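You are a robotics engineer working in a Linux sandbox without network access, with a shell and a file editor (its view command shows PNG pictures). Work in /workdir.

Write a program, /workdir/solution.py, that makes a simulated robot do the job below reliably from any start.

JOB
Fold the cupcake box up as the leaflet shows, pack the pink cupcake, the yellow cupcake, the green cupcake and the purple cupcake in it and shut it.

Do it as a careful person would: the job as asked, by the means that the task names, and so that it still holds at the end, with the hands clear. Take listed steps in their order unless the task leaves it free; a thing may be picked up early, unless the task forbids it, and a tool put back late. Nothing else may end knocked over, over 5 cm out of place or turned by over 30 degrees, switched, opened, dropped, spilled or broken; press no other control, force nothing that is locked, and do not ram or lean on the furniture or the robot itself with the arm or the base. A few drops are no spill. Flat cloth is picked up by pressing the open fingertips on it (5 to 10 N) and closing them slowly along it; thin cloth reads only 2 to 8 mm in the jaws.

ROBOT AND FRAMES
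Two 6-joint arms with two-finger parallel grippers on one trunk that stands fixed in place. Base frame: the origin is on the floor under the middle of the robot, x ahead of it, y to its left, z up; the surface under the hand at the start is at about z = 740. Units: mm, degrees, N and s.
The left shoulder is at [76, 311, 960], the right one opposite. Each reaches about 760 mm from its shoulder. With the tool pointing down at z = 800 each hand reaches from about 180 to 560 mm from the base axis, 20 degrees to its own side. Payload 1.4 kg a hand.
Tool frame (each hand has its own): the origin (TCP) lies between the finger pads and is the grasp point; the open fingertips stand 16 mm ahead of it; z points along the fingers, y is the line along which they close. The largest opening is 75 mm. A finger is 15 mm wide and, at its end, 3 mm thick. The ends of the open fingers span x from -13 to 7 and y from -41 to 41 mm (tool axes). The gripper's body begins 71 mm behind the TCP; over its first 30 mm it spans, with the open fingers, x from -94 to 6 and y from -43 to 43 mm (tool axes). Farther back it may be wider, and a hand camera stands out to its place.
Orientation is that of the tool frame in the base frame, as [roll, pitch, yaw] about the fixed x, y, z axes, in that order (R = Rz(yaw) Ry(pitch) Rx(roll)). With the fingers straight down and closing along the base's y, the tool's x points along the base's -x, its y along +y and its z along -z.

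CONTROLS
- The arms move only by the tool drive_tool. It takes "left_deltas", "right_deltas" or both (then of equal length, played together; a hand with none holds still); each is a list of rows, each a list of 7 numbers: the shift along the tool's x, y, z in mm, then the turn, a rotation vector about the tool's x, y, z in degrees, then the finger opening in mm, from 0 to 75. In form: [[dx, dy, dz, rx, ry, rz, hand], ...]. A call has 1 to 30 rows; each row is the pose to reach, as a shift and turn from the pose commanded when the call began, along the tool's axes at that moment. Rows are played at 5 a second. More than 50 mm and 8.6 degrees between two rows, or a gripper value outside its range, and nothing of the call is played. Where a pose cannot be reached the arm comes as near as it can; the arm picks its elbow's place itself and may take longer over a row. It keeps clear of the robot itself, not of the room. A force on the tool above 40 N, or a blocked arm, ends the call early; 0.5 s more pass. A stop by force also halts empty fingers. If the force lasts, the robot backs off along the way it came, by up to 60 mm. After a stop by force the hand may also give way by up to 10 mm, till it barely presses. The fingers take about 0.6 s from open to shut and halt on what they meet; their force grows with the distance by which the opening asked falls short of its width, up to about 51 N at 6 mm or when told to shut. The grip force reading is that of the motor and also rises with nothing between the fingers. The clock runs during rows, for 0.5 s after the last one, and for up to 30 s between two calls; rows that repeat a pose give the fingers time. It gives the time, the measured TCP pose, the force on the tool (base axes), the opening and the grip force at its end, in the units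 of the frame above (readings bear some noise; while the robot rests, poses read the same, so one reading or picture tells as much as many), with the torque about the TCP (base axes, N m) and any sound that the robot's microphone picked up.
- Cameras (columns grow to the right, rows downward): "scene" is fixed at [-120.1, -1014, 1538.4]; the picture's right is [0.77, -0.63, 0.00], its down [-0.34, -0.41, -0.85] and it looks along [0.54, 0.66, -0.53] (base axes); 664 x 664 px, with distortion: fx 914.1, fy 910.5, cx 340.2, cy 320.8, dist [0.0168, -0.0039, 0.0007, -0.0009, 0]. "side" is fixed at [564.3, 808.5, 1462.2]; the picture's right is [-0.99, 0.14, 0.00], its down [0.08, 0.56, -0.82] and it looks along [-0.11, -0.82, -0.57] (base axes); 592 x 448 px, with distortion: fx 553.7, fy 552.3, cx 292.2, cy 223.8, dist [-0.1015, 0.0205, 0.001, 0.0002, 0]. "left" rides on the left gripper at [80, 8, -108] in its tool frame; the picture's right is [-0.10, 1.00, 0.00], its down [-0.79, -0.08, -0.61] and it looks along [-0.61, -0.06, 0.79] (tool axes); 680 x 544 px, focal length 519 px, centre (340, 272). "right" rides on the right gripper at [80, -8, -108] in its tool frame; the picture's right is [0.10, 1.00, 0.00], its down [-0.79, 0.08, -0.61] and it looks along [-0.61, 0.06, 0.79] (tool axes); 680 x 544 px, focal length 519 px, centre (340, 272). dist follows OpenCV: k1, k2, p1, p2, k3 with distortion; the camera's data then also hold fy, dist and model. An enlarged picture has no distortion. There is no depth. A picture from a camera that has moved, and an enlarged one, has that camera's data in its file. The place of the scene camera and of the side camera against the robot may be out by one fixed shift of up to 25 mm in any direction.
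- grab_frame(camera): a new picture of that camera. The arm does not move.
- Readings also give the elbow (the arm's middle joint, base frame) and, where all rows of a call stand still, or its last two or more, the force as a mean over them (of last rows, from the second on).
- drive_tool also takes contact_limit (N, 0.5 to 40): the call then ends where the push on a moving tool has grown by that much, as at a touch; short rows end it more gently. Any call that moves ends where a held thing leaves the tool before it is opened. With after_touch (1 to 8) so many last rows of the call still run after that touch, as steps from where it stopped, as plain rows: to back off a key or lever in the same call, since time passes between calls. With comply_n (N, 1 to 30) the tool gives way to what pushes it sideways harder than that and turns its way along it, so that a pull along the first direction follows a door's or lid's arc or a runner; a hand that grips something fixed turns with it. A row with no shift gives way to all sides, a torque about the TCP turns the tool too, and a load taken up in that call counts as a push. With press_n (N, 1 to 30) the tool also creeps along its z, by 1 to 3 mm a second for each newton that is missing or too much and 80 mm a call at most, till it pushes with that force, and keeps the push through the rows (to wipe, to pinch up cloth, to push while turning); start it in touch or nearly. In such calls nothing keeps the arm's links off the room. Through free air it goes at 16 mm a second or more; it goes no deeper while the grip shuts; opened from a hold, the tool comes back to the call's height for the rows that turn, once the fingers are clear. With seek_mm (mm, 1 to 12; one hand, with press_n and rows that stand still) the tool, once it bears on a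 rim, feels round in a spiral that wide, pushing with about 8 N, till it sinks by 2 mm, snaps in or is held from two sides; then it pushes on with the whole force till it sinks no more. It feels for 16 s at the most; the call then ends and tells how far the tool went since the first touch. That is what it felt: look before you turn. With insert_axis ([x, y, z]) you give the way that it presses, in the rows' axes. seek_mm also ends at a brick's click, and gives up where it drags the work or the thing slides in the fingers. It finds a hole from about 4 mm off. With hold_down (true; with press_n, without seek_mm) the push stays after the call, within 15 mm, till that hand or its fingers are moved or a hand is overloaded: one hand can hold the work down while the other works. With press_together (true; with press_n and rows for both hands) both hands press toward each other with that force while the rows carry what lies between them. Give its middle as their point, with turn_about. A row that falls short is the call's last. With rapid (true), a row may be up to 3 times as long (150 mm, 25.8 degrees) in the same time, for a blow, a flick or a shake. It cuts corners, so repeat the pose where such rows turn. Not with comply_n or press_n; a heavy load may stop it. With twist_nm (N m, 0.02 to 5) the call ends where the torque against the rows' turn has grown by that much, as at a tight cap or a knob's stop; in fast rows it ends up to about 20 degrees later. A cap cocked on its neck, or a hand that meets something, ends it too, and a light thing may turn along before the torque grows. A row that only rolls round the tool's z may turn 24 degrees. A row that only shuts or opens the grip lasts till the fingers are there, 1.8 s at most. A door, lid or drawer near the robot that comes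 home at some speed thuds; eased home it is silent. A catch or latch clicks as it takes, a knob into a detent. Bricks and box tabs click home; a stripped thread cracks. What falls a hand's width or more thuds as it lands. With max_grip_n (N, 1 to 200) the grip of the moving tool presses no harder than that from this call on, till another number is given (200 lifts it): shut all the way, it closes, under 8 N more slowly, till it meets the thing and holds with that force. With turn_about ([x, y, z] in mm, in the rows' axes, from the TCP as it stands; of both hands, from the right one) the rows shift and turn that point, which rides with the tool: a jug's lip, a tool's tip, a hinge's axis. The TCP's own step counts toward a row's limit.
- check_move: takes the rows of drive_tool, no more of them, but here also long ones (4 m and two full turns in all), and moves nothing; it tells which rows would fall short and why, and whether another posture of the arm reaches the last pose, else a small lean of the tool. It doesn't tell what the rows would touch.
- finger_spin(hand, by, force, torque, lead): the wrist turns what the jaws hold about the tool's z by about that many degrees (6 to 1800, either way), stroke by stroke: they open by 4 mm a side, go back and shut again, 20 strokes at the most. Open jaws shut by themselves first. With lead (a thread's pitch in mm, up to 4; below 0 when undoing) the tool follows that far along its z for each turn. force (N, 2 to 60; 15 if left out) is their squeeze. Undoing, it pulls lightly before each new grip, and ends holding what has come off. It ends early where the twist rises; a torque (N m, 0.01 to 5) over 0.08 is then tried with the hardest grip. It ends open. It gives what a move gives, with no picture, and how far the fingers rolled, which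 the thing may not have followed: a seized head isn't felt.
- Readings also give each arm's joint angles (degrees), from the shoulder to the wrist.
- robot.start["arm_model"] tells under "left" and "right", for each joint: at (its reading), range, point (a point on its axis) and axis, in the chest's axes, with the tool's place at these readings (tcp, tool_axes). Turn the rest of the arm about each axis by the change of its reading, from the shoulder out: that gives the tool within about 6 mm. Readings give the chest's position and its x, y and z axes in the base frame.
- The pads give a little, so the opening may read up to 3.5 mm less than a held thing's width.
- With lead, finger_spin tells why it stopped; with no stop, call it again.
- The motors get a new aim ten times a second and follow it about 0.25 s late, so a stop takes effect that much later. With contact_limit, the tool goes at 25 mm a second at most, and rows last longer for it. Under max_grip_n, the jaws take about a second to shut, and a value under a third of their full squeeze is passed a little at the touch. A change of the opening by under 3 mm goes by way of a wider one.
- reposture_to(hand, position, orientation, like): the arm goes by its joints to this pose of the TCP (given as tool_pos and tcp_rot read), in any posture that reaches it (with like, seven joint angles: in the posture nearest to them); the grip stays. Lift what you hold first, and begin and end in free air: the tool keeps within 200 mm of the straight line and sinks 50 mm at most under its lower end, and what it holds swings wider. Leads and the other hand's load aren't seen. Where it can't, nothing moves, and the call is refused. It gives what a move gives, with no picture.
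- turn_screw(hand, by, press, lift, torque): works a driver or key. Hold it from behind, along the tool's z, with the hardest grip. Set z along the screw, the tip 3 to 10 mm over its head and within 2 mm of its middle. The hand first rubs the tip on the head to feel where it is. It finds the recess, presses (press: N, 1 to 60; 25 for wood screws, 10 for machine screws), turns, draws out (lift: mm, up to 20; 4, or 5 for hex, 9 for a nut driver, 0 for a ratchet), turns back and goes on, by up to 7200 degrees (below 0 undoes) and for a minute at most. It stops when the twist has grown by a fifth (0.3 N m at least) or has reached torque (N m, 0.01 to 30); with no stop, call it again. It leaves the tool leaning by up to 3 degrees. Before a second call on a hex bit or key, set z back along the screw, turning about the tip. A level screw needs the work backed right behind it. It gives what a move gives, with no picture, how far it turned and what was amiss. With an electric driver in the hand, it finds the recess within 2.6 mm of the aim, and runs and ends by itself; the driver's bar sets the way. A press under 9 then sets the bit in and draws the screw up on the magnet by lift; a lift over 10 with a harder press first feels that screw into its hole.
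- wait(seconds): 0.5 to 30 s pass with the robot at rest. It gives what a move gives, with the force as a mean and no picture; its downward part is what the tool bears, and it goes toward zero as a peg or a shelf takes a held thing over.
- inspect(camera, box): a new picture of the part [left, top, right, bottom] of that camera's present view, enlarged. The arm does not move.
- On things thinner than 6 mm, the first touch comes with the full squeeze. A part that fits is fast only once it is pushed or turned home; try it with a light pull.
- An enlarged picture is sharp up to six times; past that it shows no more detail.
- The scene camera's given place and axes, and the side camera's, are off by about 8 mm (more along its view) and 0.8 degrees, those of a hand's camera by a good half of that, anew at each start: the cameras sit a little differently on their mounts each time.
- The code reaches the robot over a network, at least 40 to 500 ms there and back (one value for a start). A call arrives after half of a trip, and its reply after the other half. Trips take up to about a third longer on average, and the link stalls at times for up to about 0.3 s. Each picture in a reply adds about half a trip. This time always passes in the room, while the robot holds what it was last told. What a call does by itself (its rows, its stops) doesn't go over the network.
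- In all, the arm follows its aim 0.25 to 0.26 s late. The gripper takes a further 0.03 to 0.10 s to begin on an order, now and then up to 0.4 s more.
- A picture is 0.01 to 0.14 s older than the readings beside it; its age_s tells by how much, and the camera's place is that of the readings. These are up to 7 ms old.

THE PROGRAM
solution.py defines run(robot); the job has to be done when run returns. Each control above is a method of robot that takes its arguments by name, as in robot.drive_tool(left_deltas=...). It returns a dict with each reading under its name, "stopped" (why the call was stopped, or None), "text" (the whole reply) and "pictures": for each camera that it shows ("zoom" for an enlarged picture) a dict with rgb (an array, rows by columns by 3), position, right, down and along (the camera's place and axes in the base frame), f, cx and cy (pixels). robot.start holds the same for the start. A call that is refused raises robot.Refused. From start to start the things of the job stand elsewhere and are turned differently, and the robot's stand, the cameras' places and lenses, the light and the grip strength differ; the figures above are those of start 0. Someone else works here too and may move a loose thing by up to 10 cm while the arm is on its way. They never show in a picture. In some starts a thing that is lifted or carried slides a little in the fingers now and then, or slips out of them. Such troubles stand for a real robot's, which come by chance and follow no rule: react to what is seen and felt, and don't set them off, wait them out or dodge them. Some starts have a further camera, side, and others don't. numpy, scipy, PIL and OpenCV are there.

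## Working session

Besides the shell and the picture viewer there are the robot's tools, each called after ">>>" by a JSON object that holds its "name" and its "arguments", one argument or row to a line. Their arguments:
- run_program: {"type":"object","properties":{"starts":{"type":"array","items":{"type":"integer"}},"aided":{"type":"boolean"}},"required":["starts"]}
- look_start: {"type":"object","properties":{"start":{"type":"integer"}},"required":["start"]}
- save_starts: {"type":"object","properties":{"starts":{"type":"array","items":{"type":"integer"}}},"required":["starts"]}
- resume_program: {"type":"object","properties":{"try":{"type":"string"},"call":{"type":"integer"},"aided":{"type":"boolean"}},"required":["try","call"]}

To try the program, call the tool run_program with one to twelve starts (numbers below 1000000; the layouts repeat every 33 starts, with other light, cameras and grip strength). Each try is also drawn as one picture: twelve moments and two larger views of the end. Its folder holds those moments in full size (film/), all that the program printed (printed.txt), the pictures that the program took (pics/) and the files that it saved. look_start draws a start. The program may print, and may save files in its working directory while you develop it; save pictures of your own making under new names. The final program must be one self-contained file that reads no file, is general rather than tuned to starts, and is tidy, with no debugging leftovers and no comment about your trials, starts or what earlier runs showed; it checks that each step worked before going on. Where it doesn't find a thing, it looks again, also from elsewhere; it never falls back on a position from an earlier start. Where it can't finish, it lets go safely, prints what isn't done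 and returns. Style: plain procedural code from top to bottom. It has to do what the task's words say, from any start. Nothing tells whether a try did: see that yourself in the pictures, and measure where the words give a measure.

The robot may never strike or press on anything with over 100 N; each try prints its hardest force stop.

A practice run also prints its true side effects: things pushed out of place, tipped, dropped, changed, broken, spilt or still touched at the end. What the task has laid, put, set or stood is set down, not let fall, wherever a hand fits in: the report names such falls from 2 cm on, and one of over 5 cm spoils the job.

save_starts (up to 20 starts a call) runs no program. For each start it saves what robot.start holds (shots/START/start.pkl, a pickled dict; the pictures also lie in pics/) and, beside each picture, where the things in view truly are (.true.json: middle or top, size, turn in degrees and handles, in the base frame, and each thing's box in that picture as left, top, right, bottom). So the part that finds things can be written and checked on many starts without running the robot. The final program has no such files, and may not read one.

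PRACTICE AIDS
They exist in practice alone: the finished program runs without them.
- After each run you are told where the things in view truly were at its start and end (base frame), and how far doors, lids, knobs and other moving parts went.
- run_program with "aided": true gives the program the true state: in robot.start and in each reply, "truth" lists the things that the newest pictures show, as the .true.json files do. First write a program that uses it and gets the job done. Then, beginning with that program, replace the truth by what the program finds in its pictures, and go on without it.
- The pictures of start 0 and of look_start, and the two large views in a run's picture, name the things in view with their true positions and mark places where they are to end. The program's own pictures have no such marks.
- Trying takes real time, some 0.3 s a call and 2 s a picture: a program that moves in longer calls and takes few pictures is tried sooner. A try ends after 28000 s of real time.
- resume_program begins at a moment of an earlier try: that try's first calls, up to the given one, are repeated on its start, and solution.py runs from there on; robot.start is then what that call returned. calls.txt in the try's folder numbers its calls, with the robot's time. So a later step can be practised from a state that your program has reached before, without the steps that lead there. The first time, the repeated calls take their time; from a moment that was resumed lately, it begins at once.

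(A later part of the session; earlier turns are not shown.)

```bash
cd /workdir; cat src/f_act.py
```

```text
# ---------------------------------------------------------------- motions at the box

GRIPS = [(slant, camera) for slant in (-22, -10, 5, 20, 35) for camera in (1, -1)]
LENGTH = {name: float(((panel["outline"] - panel["crease"]) @ panel["out"]).max()) for name, panel in PANELS.items()}


BOUNDS = {name: (panel["outline"].min(0) - UP * CARD / 2, panel["outline"].max(0) + UP * CARD / 2) for name, panel in PANELS.items()}
# Balls (tool x, y from the pad, z, radius) that cover a finger.
BLADE = np.array([[x, thick / 2, z, radius] for z, thick, radius in ((10, 4, 5), (0, 5, 5), (-10, 6, 5), (-20, 9, 6), (-31, 13, 7), (-44, 18, 9), (-60, 24, 12))
                  for x in np.linspace(6.5 - radius, z - 22.5 + 1.4 * radius, 2 + (10 - z) // 15)])


def box_state(move=np.eye(4), **changes):
    return move, {**BOX["angles"], **changes}


def clear_of(motions, states, touched=(), phases=slice(None)):
    """The motions in which the hand keeps off the box in each of these states; the fingers may meet the touched panels."""
    T, opening = stacked([motion[phases] for motion in motions])[:2]
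    fingers = [(BLADE[:, :3] + Y * opening[..., None, None] / 2) * [1, side, 1] for side in (1, -1)]
    body = np.broadcast_to(HULL[:-1], opening.shape + HULL[:-1].shape)
    points = np.concatenate([body, *fingers], -2) @ np.swapaxes(T[..., :3, :3], -1, -2) + T[..., None, :3, 3]
    radii = np.r_[RADII[:len(HULL) - 1], BLADE[:, 3], BLADE[:, 3]]
    gaps = np.full(len(motions), 99.0)
    for move, angles in states:
        for name, (low, high) in BOUNDS.items():
            frame = move @ folded(name, angles)
            local = apply(inverse(frame), points)
            gap = np.linalg.norm(np.maximum(np.maximum(low - local, local - high), 0.0), axis=-1) - radii
            lying = frame[2, 2] > 0.98 and apply(frame, high)[2] < 15.0
            gaps = np.minimum(gaps, gap[..., :len(HULL) - 1 if lying or name in touched else None].min((1, 2)))
    return [motion for motion, gap in zip(motions, gaps) if gap >= min(5.0, gaps.max() - 2.0)]


def crease_frame(name, along=0.0):
    """A frame on a panel's crease: x is the way out when the panel lies flat, z the way that it folds."""
    panel = PANELS[name]
    frame = pose(np.stack([panel["out"], -panel["axis"], UP], 1), panel["crease"] - panel["axis"] * along)
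    return folded(panel["parent"], BOX["angles"]) @ frame


def framed(frame, motion):
    return [moved(frame, phase) for phase in motion]


def ray(angle):
    return X * cos(angle) + UP * sin(angle)


def finger_step(point, lean, grip, opening, force=NO_FORCE, finger=1):
    """A step, in a crease's frame, with the end of the outer (1) or inner (-1) finger's pad at the point.

    The tool leans outwards; grip gives its slant along the crease, towards its camera, and the camera's side."""
    back, (slant, camera) = ray(90.0 - lean), grip
    T = tool(point + back * 6.5 * abs(sin(slant)), -back * cos(slant) - Y * camera * sin(slant), Y * camera)
    sign = finger * np.sign(T[0, 1])
    return step(shift(-sign * opening / 2 * T[:3, 1]) @ T, opening, force, sign)


def rest_after(angle):
    """About where a crease springs back to after it was folded this far."""
    return 0.56 * angle - 6.0


def fold_motion(length, angle, top, steepest, grip):
    """Slips a finger under a raised flap, pinches it and turns it about its crease."""
    lean = float(np.clip(70.0 - angle, 90.0 - top, steepest))
    back, level = ray(90.0 - lean), 90.0 - lean
    clearance = np.clip(length * sin(angle) / 3.0 - 1.0, 1.5, 4.0)
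    held = min(20.0, (length * sin(angle) - 3.0 * sin(lean) - clearance) / cos(lean) / cos(level - angle))

    def fork(a, opening, offset=NO_FORCE, force=0.0):
        point = length * ray(a) + 1.5 * ray(a - 90.0) - back * held * cos(level - a)
        return finger_step(point + offset, lean, grip, opening, -UP * force)

    def pinch(a, opening=0.0, force=0.0, lift=0.0):
        return finger_step((length - held) * ray(a) + opening / 2 * ray(a - 90.0) + UP * lift, 90.0 - a, grip, opening, -UP * force)

    rest = rest_after(top) + 10.0
    return [[fork(angle, 45.0, X * 22.0 + back * 40.0 + UP * 20.0), fork(angle, 45.0, X * 22.0 + UP * 10.0)],
            [fork(angle, 45.0, X * 22.0), fork(angle, 45.0, -X)],
            [fork(a, held * sin(level - a) + 1.0, force=f) for a, f in zip(np.linspace(angle, level, 3), (0.0, 2.0, 3.0))] + [pinch(level, force=3.0)],
            [pinch(a, force=4.0) for a in np.linspace(level, top, 5)[1:]],
            [pinch((top + rest) / 2, force=1.0), pinch(rest), pinch(rest, 36.0), pinch(rest, 36.0, lift=50.0)]]


def fold_task(name, top, steepest):
    frame = crease_frame(name) @ shift(-X * 6.0)
    motions = [framed(frame, fold_motion(LENGTH[name], BOX["angles"][name], top, steepest, grip)) for grip in GRIPS[:8]]
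    return [clear_of(motions, [box_state(**{name: 0.0})])]


def roll_motion(angle, grip):
    """The inner finger lifts the front wall and rolls the inner wall over the ears; then the jaws close on both walls."""
    def push(point, lean, opening, force=NO_FORCE):
        return finger_step(point + 3.0 * ray(-lean), lean, grip, opening, force, -1)

    def straddle(height, lean, opening, inside, force=NO_FORCE):
        return push(np.array([-inside - 3.0, 0.0, height]), lean, opening, force)

    def under(a, offset=NO_FORCE, force=0.0):
        return push(112.0 * ray(a) + 3.5 * ray(a - 90.0) - held * ray(40.0) + offset, 50.0, 0.0, force * ray(a + 90.0))

    held = min(22.0, (112.0 * sin(angle) - 8.0) / sin(40.0))
    rim = np.array([-3.0, 0.0, 55.0])
    raise_wall = [under(a, force=2.5) for a in np.linspace(angle, 40.0, 3)[1:]]
    raise_wall += [push(92.0 * ray(a) + 1.5 * ray(a - 90.0), lean, opening, 2.5 * ray(a + 90.0))
                   for a, lean, opening in ((56.0, 46.0, 0.0), (73.0, 42.0, 0.0), (90.0, 42.0, 45.0))]
    roll = [push(rim + 38.0 * ray(a), lean, opening, 3.5 * ray(a + 90.0) - X)
            for a, lean, opening in ((120.0, 42.0, 50.0), (150.0, 42.0, 55.0), (178.0, 42.0, 60.0))]
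    down = [straddle(48.0, 25.0, 46.0, 38.0, -UP * 3.0 - X * 2.0), straddle(35.0, 12.0, 42.0, 38.0, -UP * 3.0 - X * 2.0), straddle(13.0, 0.0, 42.0, 39.0, -UP * 2.0 - X * 2.0)]
    return [[under(angle, X * 25.0 + ray(40.0) * 40.0 + UP * 20.0)], [under(angle, X * 25.0), under(angle, -X * 2.0)], [],
            raise_wall + roll, [],
            down + [straddle(16.0, 0.0, 25.0, 23.5), straddle(22.0, 0.0, 15.0, 10.8)], [straddle(22.0, 0.0, 0.0, 3.3)],
            [straddle(12.0, 0.0, 0.0, 3.3, -UP * 12.0), straddle(12.0, 0.0, 0.0, 3.3)],
            [straddle(12.0, 0.0, 25.0, 15.8), straddle(15.0, 0.0, OPEN, 60.0), straddle(90.0, 0.0, OPEN, 60.0)]]


def roll_task():
    motions = [framed(crease_frame("front"), roll_motion(BOX["angles"]["front"], grip)) for grip in GRIPS[2:8]]
    return [motions, clear_of([motion for x in (-30, 0, 30) for y in (18, 28, 38) for motion in press_motions([x, y, CARD], -UP * 18.0, 0.35)], [box_state()])]


def squeeze_motion(length, angle, top, grip):
    """Folds a standing wall over: the inner finger holds the floor down while the outer one closes on the wall and presses it."""
    inside = min(69.0 - length * cos(angle), 62.0)
    top = top if inside > length + 8.0 else min(top, 142.0)

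    def thumb(lean, opening, offset=NO_FORCE, force=0.0):
        return finger_step(np.array([-inside, 0.0, CARD / 2]) + offset, -lean, grip, opening, -UP * force - X * 4.0 * (opening < 45.0), -1)

    def gap(a, lean):
        if a < 90.0 + lean:
            return (inside + length * cos(a)) * cos(lean) + length * sin(a) * sin(lean) + 1.5
        return (inside * sin(a) + 1.5 - 1.5 * cos(a)) / sin(a - lean)

    leans = {a: min(np.interp(a, [min(angle, 70.0), 112.0], [0.0, 35.0]), bearing([inside + 0.78 * length * cos(a), 0.78 * length * sin(a)]))
             for a in np.linspace(angle, top, 10)}
    return [[thumb(0.0, OPEN, X * 6.0 + UP * (length + 25.0)), thumb(0.0, OPEN, X * 6.0 + UP * 14.0)],
            [thumb(0.0, OPEN, UP * 8.0 - X * 2.0), thumb(0.0, OPEN), thumb(0.0, OPEN, force=18.0)], [],
            [thumb(lean, min(OPEN, gap(a, lean) - 1.5), force=18.0) for a, lean in leans.items()],
            [thumb(35.0, 50.0, force=18.0), thumb(10.0, OPEN, force=12.0), thumb(5.0, OPEN), thumb(5.0, OPEN, X * 15.0 + UP * (length + 25.0))]]


def squeeze_task(name, top):
    motions = [framed(crease_frame(name), squeeze_motion(LENGTH[name], BOX["angles"][name], top, grip)) for grip in GRIPS[2:]]
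    return [clear_of(motions, [box_state(**{name: 0.0})])]


def pinch_pose(point, way, slant, camera):
    """The tool reaching along way over a flat panel's edge, with its tips at the point and a finger on either face."""
    return tool(point, rot(UP * slant * camera) @ way, np.cross(UP, way) * camera)


def pinch_motion(poses, back=(), opening=40.0, aside=0.0):
    """Pinches a panel with the tool at the first pose, takes it through the rest and back, and lets go.

    While it is free, the panel's edge stands aside along the tool's y."""
    first, last = (T @ shift(Y * aside) for T in (poses[0], [*poses, *back][-1]))
    return [[step(first @ shift(-UP * 50.0), opening)], [step(first, opening)], [step(poses[0], 0.0)],
            [step(T, 0.0) for T in poses[1:]],
            [step(T, 0.0) for T in back] + [step(last, opening), step(last @ shift(-UP * 50.0), opening)]]


def wall_motion(wall, along, grip, moves, angles, undo=False):
    """Takes a standing wall by its top, and the box through these moves with the wall at these angles."""
    poses = [M @ folded(wall, {**BOX["angles"], wall: a}) @ wall_pinch(wall, along, *grip) for M, a in zip(moves, angles)]
    aside = apply(inverse(poses[0]) @ folded(wall, BOX["angles"]), tip_of(wall_pinch(wall, along, *grip, 5.0)))[1]
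    return pinch_motion(poses, poses[-2::-1] if undo else (), aside=aside)


def wall_pinch(name, along, slant, camera, depth=20.0):
    panel = PANELS[name]
    middle = panel["crease"] + UP * (3.3 if name == "front" else 0.0)
    return pinch_pose(middle + panel["out"] * (LENGTH[name] - depth) + np.abs(panel["axis"]) * along, -panel["out"], slant, camera)


def walls_to_hold():
    """The walls by which the box can be taken."""
    angles = BOX["angles"]
    return [name for name in ("left side", "right side") if 40.0 < angles[name] < 115.0] + ["front"] * (angles["inner"] > 70.0)


def wall_motions(walls, alongs, moves, unfold=0.0, undo=False):
    motions = []
    for wall in walls:
        angles = max(BOX["angles"][wall], 78.0) - np.linspace(0.0, unfold, len(moves))
        motions += clear_of([wall_motion(wall, along, grip, moves, angles, undo) for along in alongs for grip in GRIPS],
                            [box_state()], [wall, "rim", "inner"] + ["left front ear", "right front ear"] * (wall == "front"), slice(3))
    return motions


def press_motions(point, force, along=0.0):
    """Ways to hold the card down at a point with the shut fingertips; the force leans by a share of the tool's lean."""
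    motions = []
    for lean, way in [(0, 0)] + [(lean, way) for lean in (14, 24, 34, 44) for way in range(0, 360, 45)]:
        for roll in range(0, 360, 90):
            T = tool(point, -UP * cos(lean) - heading(way) * sin(lean), heading(way + roll))
            T = shift(UP * (np.abs(T[2, :2]) @ [6.5, 3.0])) @ T
            above = [step(shift(UP * height) @ T, 0.0) for height in (65.0, 35.0, 10.0)]
            push = force + heading(way) * force[2] * sin(lean * along)
            motions.append([above, [step(T, 0.0), step(T, 0.0, push)], [step(T, 0.0), above[0]]])
    return motions


def seat_task():
    """Presses on the rolled wall's top, with the fingertips' long side across it, till its tabs are in their slots."""
    motions = press_motions(np.array([0.0, -76.0, 58.0]), -UP * 25.0)
    return [[[above, press, [], [], leave] for above, press, leave in motions if abs(press[0][0][1, 0]) > 0.7 and press[0][0][2, 2] < -0.96]]


def hold_flat(name, tilts, sideways=0.0):
    """Ways to hold a flap on the table, clear of the rest of the box as it is tilted about the flap's crease."""
    panel = PANELS[name]
    point = panel["crease"] + panel["out"] * ((LENGTH[name] - 15.0)) + UP * CARD / 2
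    return clear_of(press_motions(point, -UP * 17.0 - panel["out"] * sideways, 0.35),
                    [box_state(turn(panel["crease"], -panel["axis"] * a), **{name: a}) for a in tilts])


def lift_motion(length, top, grip):
    """Lifts the edge of a flat part, length beyond the crease, by the friction of the shut tips pushing against it."""
    def at(angle, gap=0.0, height=0.0, push=0.0, down=0.0):
        return finger_step(ray(angle) * (length + 3.0 + gap) + UP * (height - 1.2), 4.0, grip, 0.0, -ray(angle) * push - UP * down)

    arc = [at(a, push=7.0) for a in np.linspace(0.0, top, 8)]
    leave = [at(top * 0.7, push=6.0), at(top * 0.35, push=4.0), at(top * 0.3), at(top * 0.3, 20.0), at(top * 0.3, 20.0, 40.0)]
    return [[at(0.0, 12.0, 50.0)], [at(0.0, 12.0), at(0.0, 12.0, down=4.0), at(0.0, push=9.0, down=4.0)], [], arc, leave]


def lever_task(name, opposite, top=45.0):
    """Breaks a flap's crease: one hand holds the flap down, the other lifts the far edge of the flat card."""
    frame = crease_frame(name) @ turn(NO_FORCE, UP * 180.0)
    length = np.linalg.norm(PANELS[name]["crease"] - PANELS[opposite]["crease"]) + LENGTH[opposite]
    return [[framed(frame, lift_motion(length, top, grip)) for grip in GRIPS[:8]],
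            hold_flat(name, (top / 2, top), 3.0)]


def tilt_task(name, top):
    """Breaks a flap's crease: one hand holds the flap down, the other lifts the box by a standing wall."""
    panel = PANELS[name]
    moves = [turn(panel["crease"], -panel["axis"] * a) for a in np.linspace(0.0, top, 6)]
    motions = wall_motions(walls_to_hold(), (-40, 40), moves, 0.7 * top * name.endswith("side"), True)
    return [motions, hold_flat(name, (0.0, top / 2, top))]


def ear_task(name, top):
    """One hand pinches an ear from above and turns it inwards, the other keeps the box from turning along."""
    panel, angle = PANELS[name], BOX["angles"][name]
    up = PANELS[panel["parent"]]["out"]
    motions = []
    for slant, camera in GRIPS[:8]:
        T = pinch_pose(panel["crease"] + panel["out"] * 42.0 + up * 4.0, -up, slant, camera)
        poses = [folded(name, {**BOX["angles"], name: a}) @ T for a in [*np.linspace(angle, top, 8), (top + 90.0) / 2, min(top, 90.0)]]
        motions.append(pinch_motion(poses[:8], poses[8:], 30.0))
    places = [(0, 190), (0, 270)] if "front" in name else [(0, -170), (0, 310), (-50 * up[0], -120)]
    return [motions, clear_of([motion for x, y in places for motion in press_motions([x, y, CARD], -UP * 10.0)], [box_state()])]


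# ---------------------------------------------------------------- carrying the motions out

def hold_still(robot, seconds):
    while seconds >= 0.5:
        robot.wait(seconds=min(seconds, 30.0))
        seconds -= 30.0


def make_way(robot, hand):
    if not np.allclose(ARM[hand]["step"][0], parked(hand)[0]):
        park(robot, hand)


def perform(robot, task, hold=0.0, pace=0.5, quiet=False, early=False):
    D['quiet']=quiet; EVERY=99 if quiet else D.get('every',3)
    """Does a task: the worker comes near, takes hold, works and leaves, while the helper, if any, holds the box down."""
    hand, (above, near, take, work, leave, *alone), *help = prepare(task)
    helper = OTHER[hand]
    make_way(robot, helper)
    if help:
        make_way(robot, hand)
        travel(robot, helper, help[0][0][0])
        drive(robot, helper, help[0][0][1:], 0.6)
        drive(robot, helper, help[0][1], 0.2); say("hold", helper)
    travel(robot, hand, above[0])
    drive(robot, hand, above[1:], 0.6)
    for i in range(0, len(near), EVERY):
        drive(robot, hand, near[i:i + EVERY], 0.18); say("near", hand)
    if take:
        drive(robot, hand, take, 0.2, rest=3); say("take", hand)
    for i in range(0, len(work), EVERY):
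        drive(robot, hand, work[i:i + EVERY], pace); say("work", hand)
    hold_still(robot, hold)
    if early:
        drive(robot, helper, help[0][2], 0.3); say("free")
    drive(robot, hand, leave, 0.5); say("left", hand)
    if help and not early:
        drive(robot, helper, help[0][2], 0.3); say("free")
    for steps in alone:
        make_way(robot, helper)
        drive(robot, hand, steps, 0.25, rest=5, max_grip_n=200 if steps is alone[-1] else 8); say("alone", hand)


def carry(robot, goal):
    """Slides the box to a place by a wall that stands, in several goes if need be."""
    for _ in range(6):
        here = BOX["place"]
        way = goal - here
        way[2] = wrap(way[2])
        if np.abs(way * [1, 1, 3]).max() < 18.0:
            return
        for share in (1.0, 0.7, 0.5, 0.3):
            moves = [inverse(place_pose(here)) @ place_pose(here + way * share * t) for t in np.linspace(0, 1, 7)]
            task = [wall_motions(walls_to_hold(), (-35, 35), moves)]
            if best_way([stacked(task[0])], place_pose(here), SIDE)[0] > 3.0:
                break
        perform(robot, task, quiet=True)
        look(robot)
        log("   carried", share, BOX["place"].round())


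def upright(hand, point, lean=12.0):
    """A tool pose with its tips at the point, leaning towards its own shoulder."""
    out = unit((point - shoulder(hand)) * [1, 1, 0])
    return tool(point, out * sin(lean) - UP * cos(lean), -out)
```

```bash
cd /workdir; cat src/d_see.py; cat dev/h.py dev/x.py dev/e16.py dev/g.py dev/x_cal.py
```

```text
# ---------------------------------------------------------------- pictures

CARD_COLOUR = np.array([0.47, 0.18])  # log(R/B) and log(R/G), against the grey table
CAST = {}


def view_of(picture, camera):
    """A picture without distortion, with its colours measured against grey, and its camera's true pose."""
    K = np.array([[picture["f"], 0, picture["cx"] - 0.5], [0, picture.get("fy", picture["f"]), picture["cy"] - 0.5], [0, 0, 1.0]])
    rgb = picture["rgb"]
    if picture.get("dist") is not None:
        rgb = cv2.undistort(rgb, K, np.asarray(picture["dist"], float))
    rgb = cv2.GaussianBlur(rgb.astype(np.float32), (0, 0), 0.8) + 2.0
    view = {"K": K, "C": camera_pose(picture), "value": rgb.mean(-1), "seen": np.ones(rgb.shape[:2], bool), "rgb": rgb}
    if camera in ARM:
        arm = ARM[camera]
        view["read"] = view["C"] @ inverse(arm["given mount"])
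        view["C"] = corrected(camera, view["read"]) @ arm["mount"]
        if arm["fingers"] is not None:
            view["seen"] = ~arm["fingers"]
    colour = np.log(rgb[..., :1] / rgb[..., [2, 1]])
    if camera not in CAST:
        middle = cv2.warpPerspective(np.ones((100, 150), np.uint8), table_homography(view, (300, -450), 4.0), rgb.shape[1::-1])
        grey = (np.abs(colour) < [0.27, 0.16]).all(-1) & (view["value"] > 75) & (view["value"] < 200)
        grey = grey & (middle > 0) if (grey & (middle > 0)).sum() > 1500 else grey
        CAST[camera] = np.median(colour[grey], axis=0) if grey.any() else np.zeros(2)
    view["colour"] = colour - CAST[camera].astype(np.float32)
    warm, red = view["colour"][..., 0], view["colour"][..., 1]
    view["card"] = (warm > 0.3) & (warm < 0.72) & (np.abs(red - 0.4 * warm) < 0.04) & (view["value"] > 35)
    return view


def grab(robot, camera):
    return view_of(robot.grab_frame(camera=camera)["pictures"][camera], camera)


def project(view, points, C=None):
    local = apply(inverse(view["C"] if C is None else C), points) @ view["K"].T
    return local[..., :2] / np.maximum(local[..., 2:], 1.0)


def table_homography(view, corner, cell, height=0.0):
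    """Takes a map's column (along y) and row (along x) to the picture's pixels."""
    to_world = np.array([[0, cell, corner[0]], [cell, 0, corner[1]], [0, 0, TABLE_Z + height], [0, 0, 1.0]])
    return view["K"] @ inverse(view["C"])[:3] @ to_world


MAP_CORNER, MAP_CELL, MAP_SHAPE = np.array([-100.0, -900.0]), 4.0, (325, 425)


def from_above(view, image, height=0.0):
    """An image of this view drawn on the map of the table; zero where the camera does not see."""
    H = table_homography(view, MAP_CORNER, MAP_CELL, height)
    rows, columns = np.indices(MAP_SHAPE)
    ahead = H[2, 0] * columns + H[2, 1] * rows + H[2, 2] > 50.0
    return ahead * cv2.warpPerspective(image.astype(np.float32) * view["seen"], H, MAP_SHAPE[::-1],
                                       flags=cv2.INTER_LINEAR | cv2.WARP_INVERSE_MAP)


def sample(image, pixels, outside=0.0):
    return ndimage.map_coordinates(image, [pixels[..., 1], pixels[..., 0]], order=1, cval=outside, output=float)


def find_blank(views, near=None, radius=60.0, turns=range(-180, 180, 4)):
    """The place where the flat blank's outline best fits the card in these views, and how well (1 at most)."""
    evidence = sum(from_above(v, 2.0 * v["card"] - (v["value"] > 65), CARD) for v in views)
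    evidence = np.clip(evidence, -1, 1).astype(np.float32)
    allowed = np.ones(MAP_SHAPE, bool)
    if near is not None:
        allowed = np.linalg.norm(np.indices(MAP_SHAPE).transpose(1, 2, 0) * MAP_CELL + MAP_CORNER - near[:2], axis=-1) < radius
    best = (-1.0, None)
    for angle in turns:
        shape = np.zeros((191, 191), np.uint8)
        for panel in PANELS.values():
            cells = (panel["outline"] @ rot(UP * angle).T)[:, 1::-1] / MAP_CELL + 95
            cv2.fillPoly(shape, [np.round(cells * 16).astype(np.int32)], 1, shift=4)
        inner = shape - cv2.erode(shape, np.ones((13, 13), np.uint8)) * 0.7
        template = (inner - (cv2.dilate(shape, np.ones((11, 11), np.uint8)) - shape)).astype(np.float32)
        score = cv2.filter2D(evidence, -1, template, borderType=cv2.BORDER_CONSTANT) * allowed / np.abs(template).sum()
        cell = np.unravel_index(score.argmax(), MAP_SHAPE)
        if score[cell] > best[0]:
            best = (score[cell], np.array([*(MAP_CORNER + MAP_CELL * np.array(cell)), angle]))
    return best[1], best[0]


def panel_edges(panel, spacing=4.0):
    """Points along a flat panel's outline, and the way out at each."""
    points, normals = [], []
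    for a, b in zip(panel["outline"], np.roll(panel["outline"], -1, 0)):
        length = np.linalg.norm(b - a)
        for along in np.arange(3.0, length - 2.5, spacing) if length > 9 else []:
            points.append(a + (b - a) * along / length)
            normals.append(np.cross(b - a, UP) / length)
    return np.array(points).reshape(-1, 3), np.array(normals).reshape(-1, 3)


EDGES = {name: panel_edges(panel) for name, panel in PANELS.items()}


def silhouette(view, place, angles):
    mask = np.zeros(view["value"].shape, np.uint8)
    for name, panel in PANELS.items():
        corners = np.vstack([panel["outline"] + UP * CARD / 2, panel["outline"] - UP * CARD / 2])
        pixels = project(view, apply(place_pose(place) @ folded(name, angles), corners))
        cv2.fillConvexPoly(mask, cv2.convexHull(np.round(np.clip(pixels, -3000, 3000) * 16).astype(np.int32)), 1, shift=4)
    return mask


def outline_matches(view, place, angles, reach):
    """Points of the box's silhouette, each with the pixel, within reach, where card gives way to table."""
    mask = silhouette(view, place, angles)
    warmth = view["rgb"][..., 0] - view["rgb"][..., 2]
    span = np.arange(-reach - 3, reach + 3.1, 0.5)
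    matches, expected = {}, 0
    for name, (points, normals) in EDGES.items():
        T = place_pose(place) @ folded(name, angles)
        pixels = project(view, apply(T, points))
        along = project(view, apply(T, points + np.cross(UP, normals))) - pixels
        across = along[:, ::-1] * [1, -1] / np.maximum(np.linalg.norm(along, axis=1, keepdims=True), 1e-6)
        across *= np.where(sample(mask, pixels + 7 * across) > sample(mask, pixels - 7 * across), -1, 1)[:, None]
        outward = ((project(view, apply(T, points + UP)) - pixels) * across).sum(1)
        points = points + np.sign(outward)[:, None] * UP * CARD / 2
        pixels = project(view, apply(T, points))
        line = pixels[:, None] + span[None, :, None] * across[:, None]
        free = (sample(mask, pixels[:, None] + np.linspace(3, max(reach, 9), 4)[None, :, None] * across[:, None]).max(1) < 0.5)
        free &= sample(view["seen"], line[:, ::4]).min(1) > 0.99
        if not free.any():
            continue
        line, points, pixels, across = line[free], points[free], pixels[free], across[free]
        profile = sample(warmth, line)
        fall = (profile[:, :-4] - profile[:, 4:])[:, 4:-4]
        fall *= (sample(view["card"], line)[:, :-12] > 0.5) & (sample(view["colour"][..., 0], line)[:, 12:] < 0.25)
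        peak = np.clip(fall.argmax(1), 1, fall.shape[1] - 2)
        before, top, after = (fall[np.arange(len(peak)), peak + i] for i in (-1, 0, 1))
        offset = span[6:-6][peak] + np.clip(0.25 * (before - after) / np.minimum(before - 2 * top + after, -1e-6), -0.25, 0.25)
        good = top > 7
        matches[name] = (points[good], (pixels + offset[:, None] * across)[good], across[good])
        expected += free.sum()
    return matches, expected


def outline_errors(view, matches, place, angles, C):
    B = place_pose(place)
    return np.concatenate([np.zeros(0)] + [((project(view, apply(B @ folded(name, angles), points), C) - pixels) * across).sum(1)
                                           for name, (points, pixels, across) in matches.items()])


def fit_camera(view, place):
    """Moves the view's camera till the flat blank fits its picture. Returns the matches, or None if it does not fit."""
    for reach in (30, 18, 9, 5, 3):
        matches, expected = outline_matches(view, place, {}, reach)

        def errors(x):
            C = view["C"] @ pose(rot(x[:3]), x[3:])
            return np.r_[outline_errors(view, matches, place, {}, C), x[:3] * 0.5, x[3:] * 0.1]

        fit = least_squares(errors, np.zeros(6), loss="cauchy", f_scale=max(reach / 8, 0.6))
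        view["C"] = view["C"] @ pose(rot(fit.x[:3]), fit.x[3:])
    close = (np.abs(fit.fun[:-6]) < 1.0).sum()
    return matches if close > max(70, 0.55 * expected) else None


def find_fingers(views):
    """The mask of a hand's own open fingers, dark in all its views, and the pixels of their tips."""
    relative = np.max([v["value"] / np.median(v["value"][:180]) for v in views], axis=0)
    dark = ndimage.binary_opening(relative < 0.62, iterations=2)
    mask, tips = np.zeros(dark.shape, np.uint8), []
    for left, right in ((0, 340), (340, 680)):
        labels = ndimage.label(dark[110:420, left:right])[0]
        if not labels.any():
            return None, None
        rows, columns = np.nonzero(labels == np.bincount(labels.ravel())[1:].argmax() + 1)
        pixels = np.stack([columns + left, rows + 110], 1)
        cv2.fillConvexPoly(mask, cv2.convexHull(np.vstack([pixels, [[left * 2, 420]]]).astype(np.int32)), 1)
        tips.append([pixels[rows <= rows.min() + 3, 0].mean(), rows.min() + 109.5])
    mask[410:] = 1
    return ndimage.binary_dilation(mask, iterations=5), np.array(tips)


def calibrate(sightings, tips, place):
    """Fits each arm's joint offsets, base and camera mount, and the blank's place, to fitted views of the blank."""
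    spread = np.array([2.0] * 6 + [0.4] * 3 + [3.5] * 3 + [0.5] * 3 + [8.0, 8.0, 4.0])

    def errors(x):
        out = [x[:36]]
        for hand, values in zip(SIDE, x[:36].reshape(2, 18) * spread):
            arm = ARM[hand]
            arm["offsets"] = values[:6]
            arm["mount"] = arm["given mount"] @ pose(rot(values[6:9]), values[9:12])
            arm["base"] = shift(values[15:]) @ turn(shoulder(hand), values[12:15])
            for view, seen_from in sightings[hand]:
                T = place_pose(place + x[36:]) @ seen_from @ inverse(arm["mount"])
                model = corrected(hand, view["read"])
                out += [(tip_of(T) - tip_of(model)) / 1.5, rot_vector(T[:3, :3] @ model[:3, :3].T) / 0.35]
            if tips[hand] is not None:
                pixels = project(sightings[hand][0][0], [[6.5, -39.0, 16.0], [6.5, 39.0, 16.0]], arm["mount"])
                out.append((pixels - tips[hand]).ravel() / 2.0)
        return np.concatenate(out)

    x = least_squares(errors, np.zeros(39), loss="soft_l1", f_scale=2.0, max_nfev=25).x
    errors(x)
    return place + x[36:]


def viewpoints(hand, target, distance):
    """Reachable tool poses whose camera sees the target above the fingers."""
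    poses = []
    for angle in range(-180, 180, 20):
        for pitch in (-20, 0, 20):
            for roll in (-25, 0, 25):
                T = pose(rot(UP * angle) @ rot(X * roll) @ rot(Y * pitch) @ tool(NO_FORCE, -UP, X)[:3, :3], NO_FORCE)
                poses.append(shift(target - apply(T @ ARM[hand]["mount"], distance * unit([0.0, -0.27, 1.0]))) @ T)
    poses = np.array(poses)
    return poses[reach_margin(hand, poses) > 8.0]

# ================= dev harness
import pickle, json, os, time as _time
np.set_printoptions(precision=1, suppress=True, linewidth=220)
LOG=open('log.txt','w')
def log(*a): print(*a,file=LOG,flush=True)
TH={}; D={'calls':0,'n':0}
BOX=globals().get('BOX',{})
def _upd(r):
    for t in r.get('truth',[]) or []: TH[t['name'].replace('cupcake box ','')]=t
NAMES={'front wall':'front','wall top':'rim','inner wall':'inner','back wall':'back','lid':'lid','lid flap':'flap','right lid wing':'right wing','left lid wing':'left wing'}
SHORT={'front':'F','rim':'T','inner':'I','back':'B','lid':'L','flap':'P'}
def true_angles(): return {NAMES.get(k,k):t['now'] for k,t in TH.items() if 'now' in t}
def true_place(): b=TH['cupcake box']; return np.array([*b['centre'][:2],b['yaw']])
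def tstr(r=None):
    if 'cupcake box' not in TH: return ''
    b=TH['cupcake box']; a=true_angles(); old=D.get('old',{}); s=''
    key=(*b['centre'],b['yaw'],b['tilt'])
    if key!=old.get('box'): s+='box(%d,%d,%d,%d t%d) '%key
    for k,v in a.items():
        if abs(v-old.get(k,0))>0.7: s+='%s=%.0f '%(SHORT.get(k) or ''.join(w[0] for w in k.split()),v); old[k]=v
    old['box']=key; D['old']=old
    return s
class Proxy:
    def __init__(s,r): s.r=r; s.start=r.start; s.Refused=r.Refused; _upd(r.start)
    def __getattr__(s,n):
        f=getattr(s.r,n)
        def g(**k):
            r=f(**k); D['calls']+=1; _upd(r); D['t']=r.get('time',D.get('t',0)); D['last']=r
            if n=='grab_frame':
                D['n']+=1; p=r['pictures'][k['camera']]
                ok,jpg=cv2.imencode('.jpg',np.ascontiguousarray(p['rgb'][...,::-1]),[1,95]); open('s%03d.jpg'%D['n'],'wb').write(jpg.tobytes())
                pickle.dump(({a:b for a,b in p.items() if a!='rgb'},k['camera'],dict(TH),{h:{a:b for a,b in ARM[h].items() if a not in('reading','fingers')} for h in ARM},dict(CAST),dict(BOX)),open('s%03d.pkl'%D['n'],'wb'))
            if n in('drive_tool','wait'):
                odd=[l for l in r['text'].split('\n') if not l.startswith(('left_','right_','time','chest')) and 'joints allow' not in l]
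                odd+=[l for l in r['text'].split('\n') if any(w in l.lower() for w in('click','sound','hear','thud')) and l not in odd]+[(k,v) for k,v in r.items() if 'sound' in k and v]
                if odd: log('   ODD',str(odd)[:300])
            return r
        return g
def say(tag,*hands):
    out=[tag,'t%.0f'%D.get('t',0)]
    Bi=inverse(place_pose(true_place())) if 'cupcake box' in TH else np.eye(4)
    for h in hands:
        r=ARM[h]['reading']; out+=[h[0],apply(Bi,tip_of(tool_pose(h))).round(),'F',(-Bi[:3,:3]@r[h+'_wrist_force']).round(),'w%.0f'%r[h+'_opening']]
    log(*out,tstr())
def mark(name):
    pickle.dump((ARM,CAST,BOX,TH,D),open('ck_%s.pkl'%name,'wb')); log('MARK',name,'call',D['calls'])
def restore(run,name):
    a,c,b,t,d=pickle.load(open('/workdir/runs/%s/ck_%s.pkl'%(run,name),'rb')); ARM.update(a); CAST.update(c); BOX.update(b); t.update(TH); TH.update(t); D.update(d)
def zoom(robot,cam,P,half=170):
    c=pickle.load(open('/workdir/shots/%d/start.pkl'%D['start'],'rb'))['pictures'][cam]
    d=np.asarray(P,float)-c['position']; z=d@c['along']; u=np.array([c['f']*(d@c['right'])/z+c['cx'],c['f']*(d@c['down'])/z+c['cy']]); hh=half*c['f']/z
    H,W=c['rgb'].shape[:2]; u=np.clip(u,hh,[W-hh,H-hh]); D['z']=D.get('z',0)+1
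    r=robot.inspect(camera=cam,box=[int(u[0]-hh),int(u[1]-hh),int(u[0]+hh),int(u[1]+hh)]); cv2.imwrite('z%02d.jpg'%D['z'],np.ascontiguousarray(r['pictures']['zoom']['rgb'][...,::-1]))
def nowB(): return BOX['W'] @ place_pose(true_place())
def look(robot=None):
    B=nowB(); BOX['place']=np.array([B[0,3],B[1,3],bearing(B[:3,0])]); BOX['angles']=true_angles()
def say(tag,*hands):
    if D.get('quiet') and tag!='end': return
    out=[tag,'t%.0f'%D.get('t',0)]; Bi=inverse(nowB())
    for h in hands:
        r=ARM[h]['reading']; out+=[h[0],apply(Bi,tip_of(tool_pose(h))).round(),'e',(Bi[:3,:3]@(tip_of(tool_pose(h))-tip_of(ARM[h]['step'][0]))).round(),'F',(-Bi[:3,:3]@r[h+'_wrist_force']).round(),'w%.0f'%r[h+'_opening']]
    log(*out,tstr())
def fixed_map():
    P=np.indices(MAP_SHAPE).transpose(1,2,0)*MAP_CELL+MAP_CORNER
    MAP['table']=np.minimum(P[...,0]-300,400-P[...,1])
    stand=(P[...,0]>700)&(P[...,1]<0)&(P[...,1]>-460)
    MAP['tall']=ndimage.distance_transform_edt(~stand)*4; o=stand.copy()
    for k,t in TH.items():
        if k.endswith('cupcake'): o|=np.linalg.norm(P-np.array(t.get('centre',t.get('top')))[:2],axis=-1)<24
    MAP['clear']=ndimage.distance_transform_edt(~o)*4
def drag2(robot, to, points={'left':(30,-160),'right':(-40,110)}):
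    look(); a = BOX['place']; to = np.array(to, float); to[2] = a[2] + wrap(to[2] - a[2])
    plans = {}
    for h, P in points.items():
        path = [apply(place_pose(a + (to - a) * t), [*P, 3.5]) for t in np.linspace(0, 1, 7)]
        T = [upright(h, p, 15) for p in path]; log(h, reach_margin(h, np.array(T)))
        plans[h] = [step(T[0], 0), step(T[0], 0, -UP * 7)] + [step(t, 0, -UP * 7 + 3.4 * unit(q - p)) for t, p, q in zip(T[1:], path, path[1:])] + [step(T[-1], 0), step(shift(UP * 80) @ T[-1], 0)]
        travel(robot, h, step(shift(UP * 80) @ T[0], 0))
    drive_together(robot, plans, .4); say('dragged', *points); look()
def begin(robot,run,name):
    robot=Proxy(robot); restore(run,name); fixed_map(); look(); return robot
def guarded(f):
    def g(robot):
        try: f(robot)
        except Trouble as e: log('TROUBLE',str(e)[:80]); say('end','left','right')
    return g
def job(robot,make,*a,hold=0,pace=.5,move=True,rest=None,also=None,**k):
    look(); t=_time.time(); task=make(*a,**k); log('==',make.__name__,a,[len(x) for x in task])
    if move:
        if rest is None:
            P=PANELS[a[0]] if a and a[0] in PANELS and 'ear' not in a[0] else None
            rest=[P['crease']+P['out']*d for d in {'squeeze_task':(-45,0),'fold_task':(-10,10)}.get(make.__name__,(0,30))] if P else [[-60,0,0],[60,0,0]]
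        p=best_place([task,also],np.array(rest)) if also else None
        if p is None: p=best_place([task],np.array(rest))
        log('   place',BOX['place'].round(),'->',p is not None and np.round(p).tolist(),'%.1fs'%(_time.time()-t))
        if p is None: raise Trouble('no place')
        for g in p: carry(robot,g)
        task=make(*a,**k)
    perform(robot,task,hold,pace,early=make is tilt_task); look()
def ahead(make,name,angle,*a):
    old=BOX['angles'][name]; BOX['angles'][name]=angle; t=make(name,*a); BOX['angles'][name]=old; return t
def run(robot):
    robot=begin(robot,'061_start10','click'); D['start']=10; D['every']=5
    for w,top,goal in (('left wing',158,87),('flap',172,98),('right wing',158,87)):
        job(robot,tilt_task,w,55,hold=2,also=ahead(fold_task,w,20,104,45))
        for i in range(2):
            if BOX['angles'][w]<45: job(robot,fold_task,w,104,45,hold=5)
        for i in range(3):
            if 45<BOX['angles'][w]<goal: job(robot,squeeze_task,w,top,hold=8,pace=.3)
        mark(w[:4])
run=guarded(run)
def shown(hand, poses, points):
    """The share of the points that each tool pose's camera sees past the fingers."""
    C = poses @ ARM[hand]["mount"]
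    local = np.einsum("nji,nkj->nki", C[:, :3, :3], points[None] - C[:, None, :3, 3])
    u, v = (local[..., i] / np.maximum(local[..., 2], 1.0) * 519.0 for i in (0, 1))
    fingers = (v > -100) & (np.abs(u) > 115) & (np.abs(u) < 270 + v)
    return ((np.abs(u) < 320) & (v > -255) & (v < 125) & ~fingers).mean(1)


def calibration_poses(hand, place, count=6):
    B = place_pose(place)
    outline = apply(B, np.vstack([points for name, (points, _) in EDGES.items() if name not in ("base", "back", "lid")]))[::5]
    poses = np.vstack([viewpoints(hand, apply(B, [0, y, 0]), d) for y in (-120, 0, 120, 240) for d in (300, 380, 480)])
    tips = tip_of(poses)
    poses = poses[(tips[:, 2] > TABLE_Z + 110) & (tips[:, 0] < 560) & (tips[:, 1] * SIDE[hand] > -220)]
    merit = np.minimum(shown(hand, poses, outline), 0.6) - (tip_of(poses)[:, 2] - TABLE_Z) / 1000.0
    poses = poses[merit > merit.max() - 0.2]
    q = joint_angles(hand, poses)
    chosen = [int(merit[merit > merit.max() - 0.2].argmax())]
    while len(chosen) < count:
        apart = np.linalg.norm((q[:, None] - q[chosen]) * [1, 1, 1, 1, 1, 0.5], axis=-1).min(1)
        chosen.append(int(apart.argmax()))
    return poses[sorted(chosen, key=lambda i: q[i, 5])]


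def survey(robot, place):
    sightings, tips = {}, {}
    for hand in SIDE:
        views = []
        for T in calibration_poses(hand, place):
            travel(robot, hand, step(T, OPEN))
            views.append(grab(robot, hand))
        park(robot, hand)
        ARM[hand]["fingers"], tips[hand] = find_fingers(views)
        sightings[hand] = []
        for view in views:
            view["seen"] = ~ARM[hand]["fingers"]
            found, q = find_blank([view], place, 90.0, place[2] + np.arange(-10, 11, 2))
            m = fit_camera(view, found)
            log(hand, joint_angles(hand, view["read"]).round(), found, '%.2f' % q, m and sum(len(x[0]) for x in m.values()))
            if m:
                sightings[hand].append((view, inverse(place_pose(found)) @ view["C"]))
    place = calibrate(sightings, tips, place)
    for hand in SIDE:
        log(hand, ARM[hand]['offsets'], (inverse(ARM[hand]['given mount']) @ ARM[hand]['mount'])[:3, 3], ARM[hand]['base'][:3,3])
        for view, S in sightings[hand]:
            T = place_pose(place) @ S @ inverse(ARM[hand]['mount']); M = corrected(hand, view['read'])
            log('   ', tip_of(T) - tip_of(M), rot_vector(T[:3, :3] @ M[:3, :3].T), 'raw', tip_of(T) - tip_of(view['read']))
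    return place
```

View /workdir/pics/leaf.png

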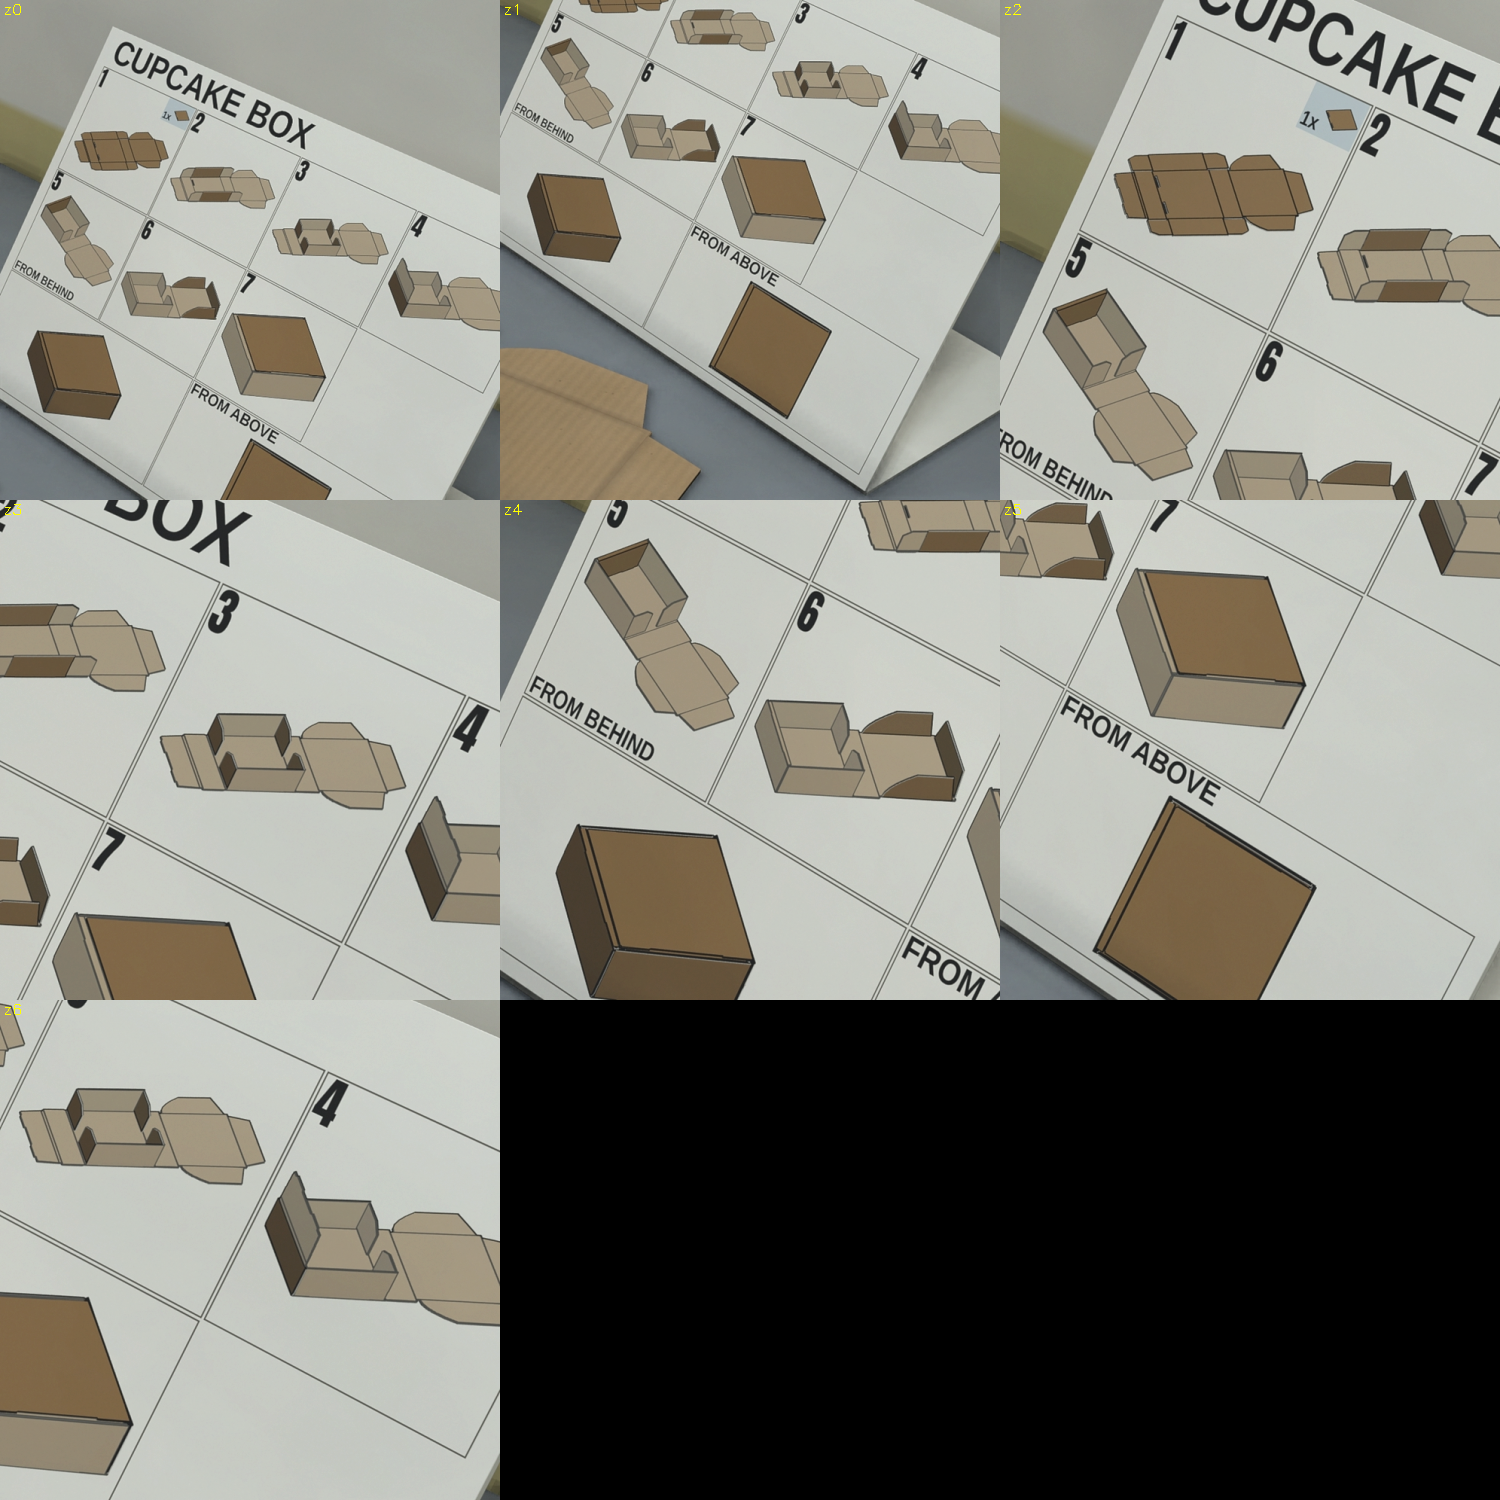

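```bash
cd /workdir; ls runs | tail -5; ls runs/063_start10; ls runs/063_start10/film; cat dev/t3.py dev/t4.py dev/t.py
```

```text
059_start10
060_start10
061_start10
062_start10
063_start10
calls.txt
ck_flap.pkl
ck_left.pkl
ck_righ.pkl
film
film.png
log.txt
pics
printed.txt
solution.py
00_722s.png
01_761s.png
02_802s.png
03_845s.png
04_890s.png
05_940s.png
06_940s.png
07_995s.png
08_1049s.png
09_1105s.png
10_1164s.png
11_1187s.png
exec(open('/workdir/dev/t.py').read())
restore('049_start10','ears'); fixed_map(); look(); MAP['tall'][:]=999
def show(task,title,P=((400,-100),(400,0),(470,-50),(340,-50),(400,-200),(540,-50))):
    st=[stacked(m) for m in task]; print(title,[len(m) for m in task])
    for p in P:
        out=''
        for yaw in range(0,360,15):
            m=best_way(st,place_pose([*p,yaw]),SIDE)[0]; out+='%3d'%m if m>0 else '  .'
        print('%10s'%(p,),out)
print(' '*11+''.join('%3d'%(r//10) for r in range(0,360,15)))
if __name__=='__main__':
  for top in (35,45):
    t=tilt_task('front',('left side','right side'),45,top); show(t,top); 
  show(t[:1],'w'); show(t[1:],'h')
__name__='x'; exec(open('/workdir/dev/t3.py').read())
TH.clear(); restore('056_start10','seat'); look(); fixed_map(); print(BOX['place'])
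P=((440,-200),(440,-100),(440,0),(520,-200),(520,-100),(520,0))
t=tilt_task('right wing',45); show(t,'tilt rw',P)
t0=_time.time(); print(best_place([t],np.array([[72,227,0],[102,227,0]])),_time.time()-t0)
t=tilt_task('flap',42); show(t,'tilt flap',P)
import sys,os; os.chdir('/tmp')
exec(''.join(open(f).read() for f in sorted(__import__('glob').glob('/workdir/src/[a-f]*.py'))+['/workdir/dev/h.py','/workdir/dev/x.py']))
LOG=sys.stdout
```

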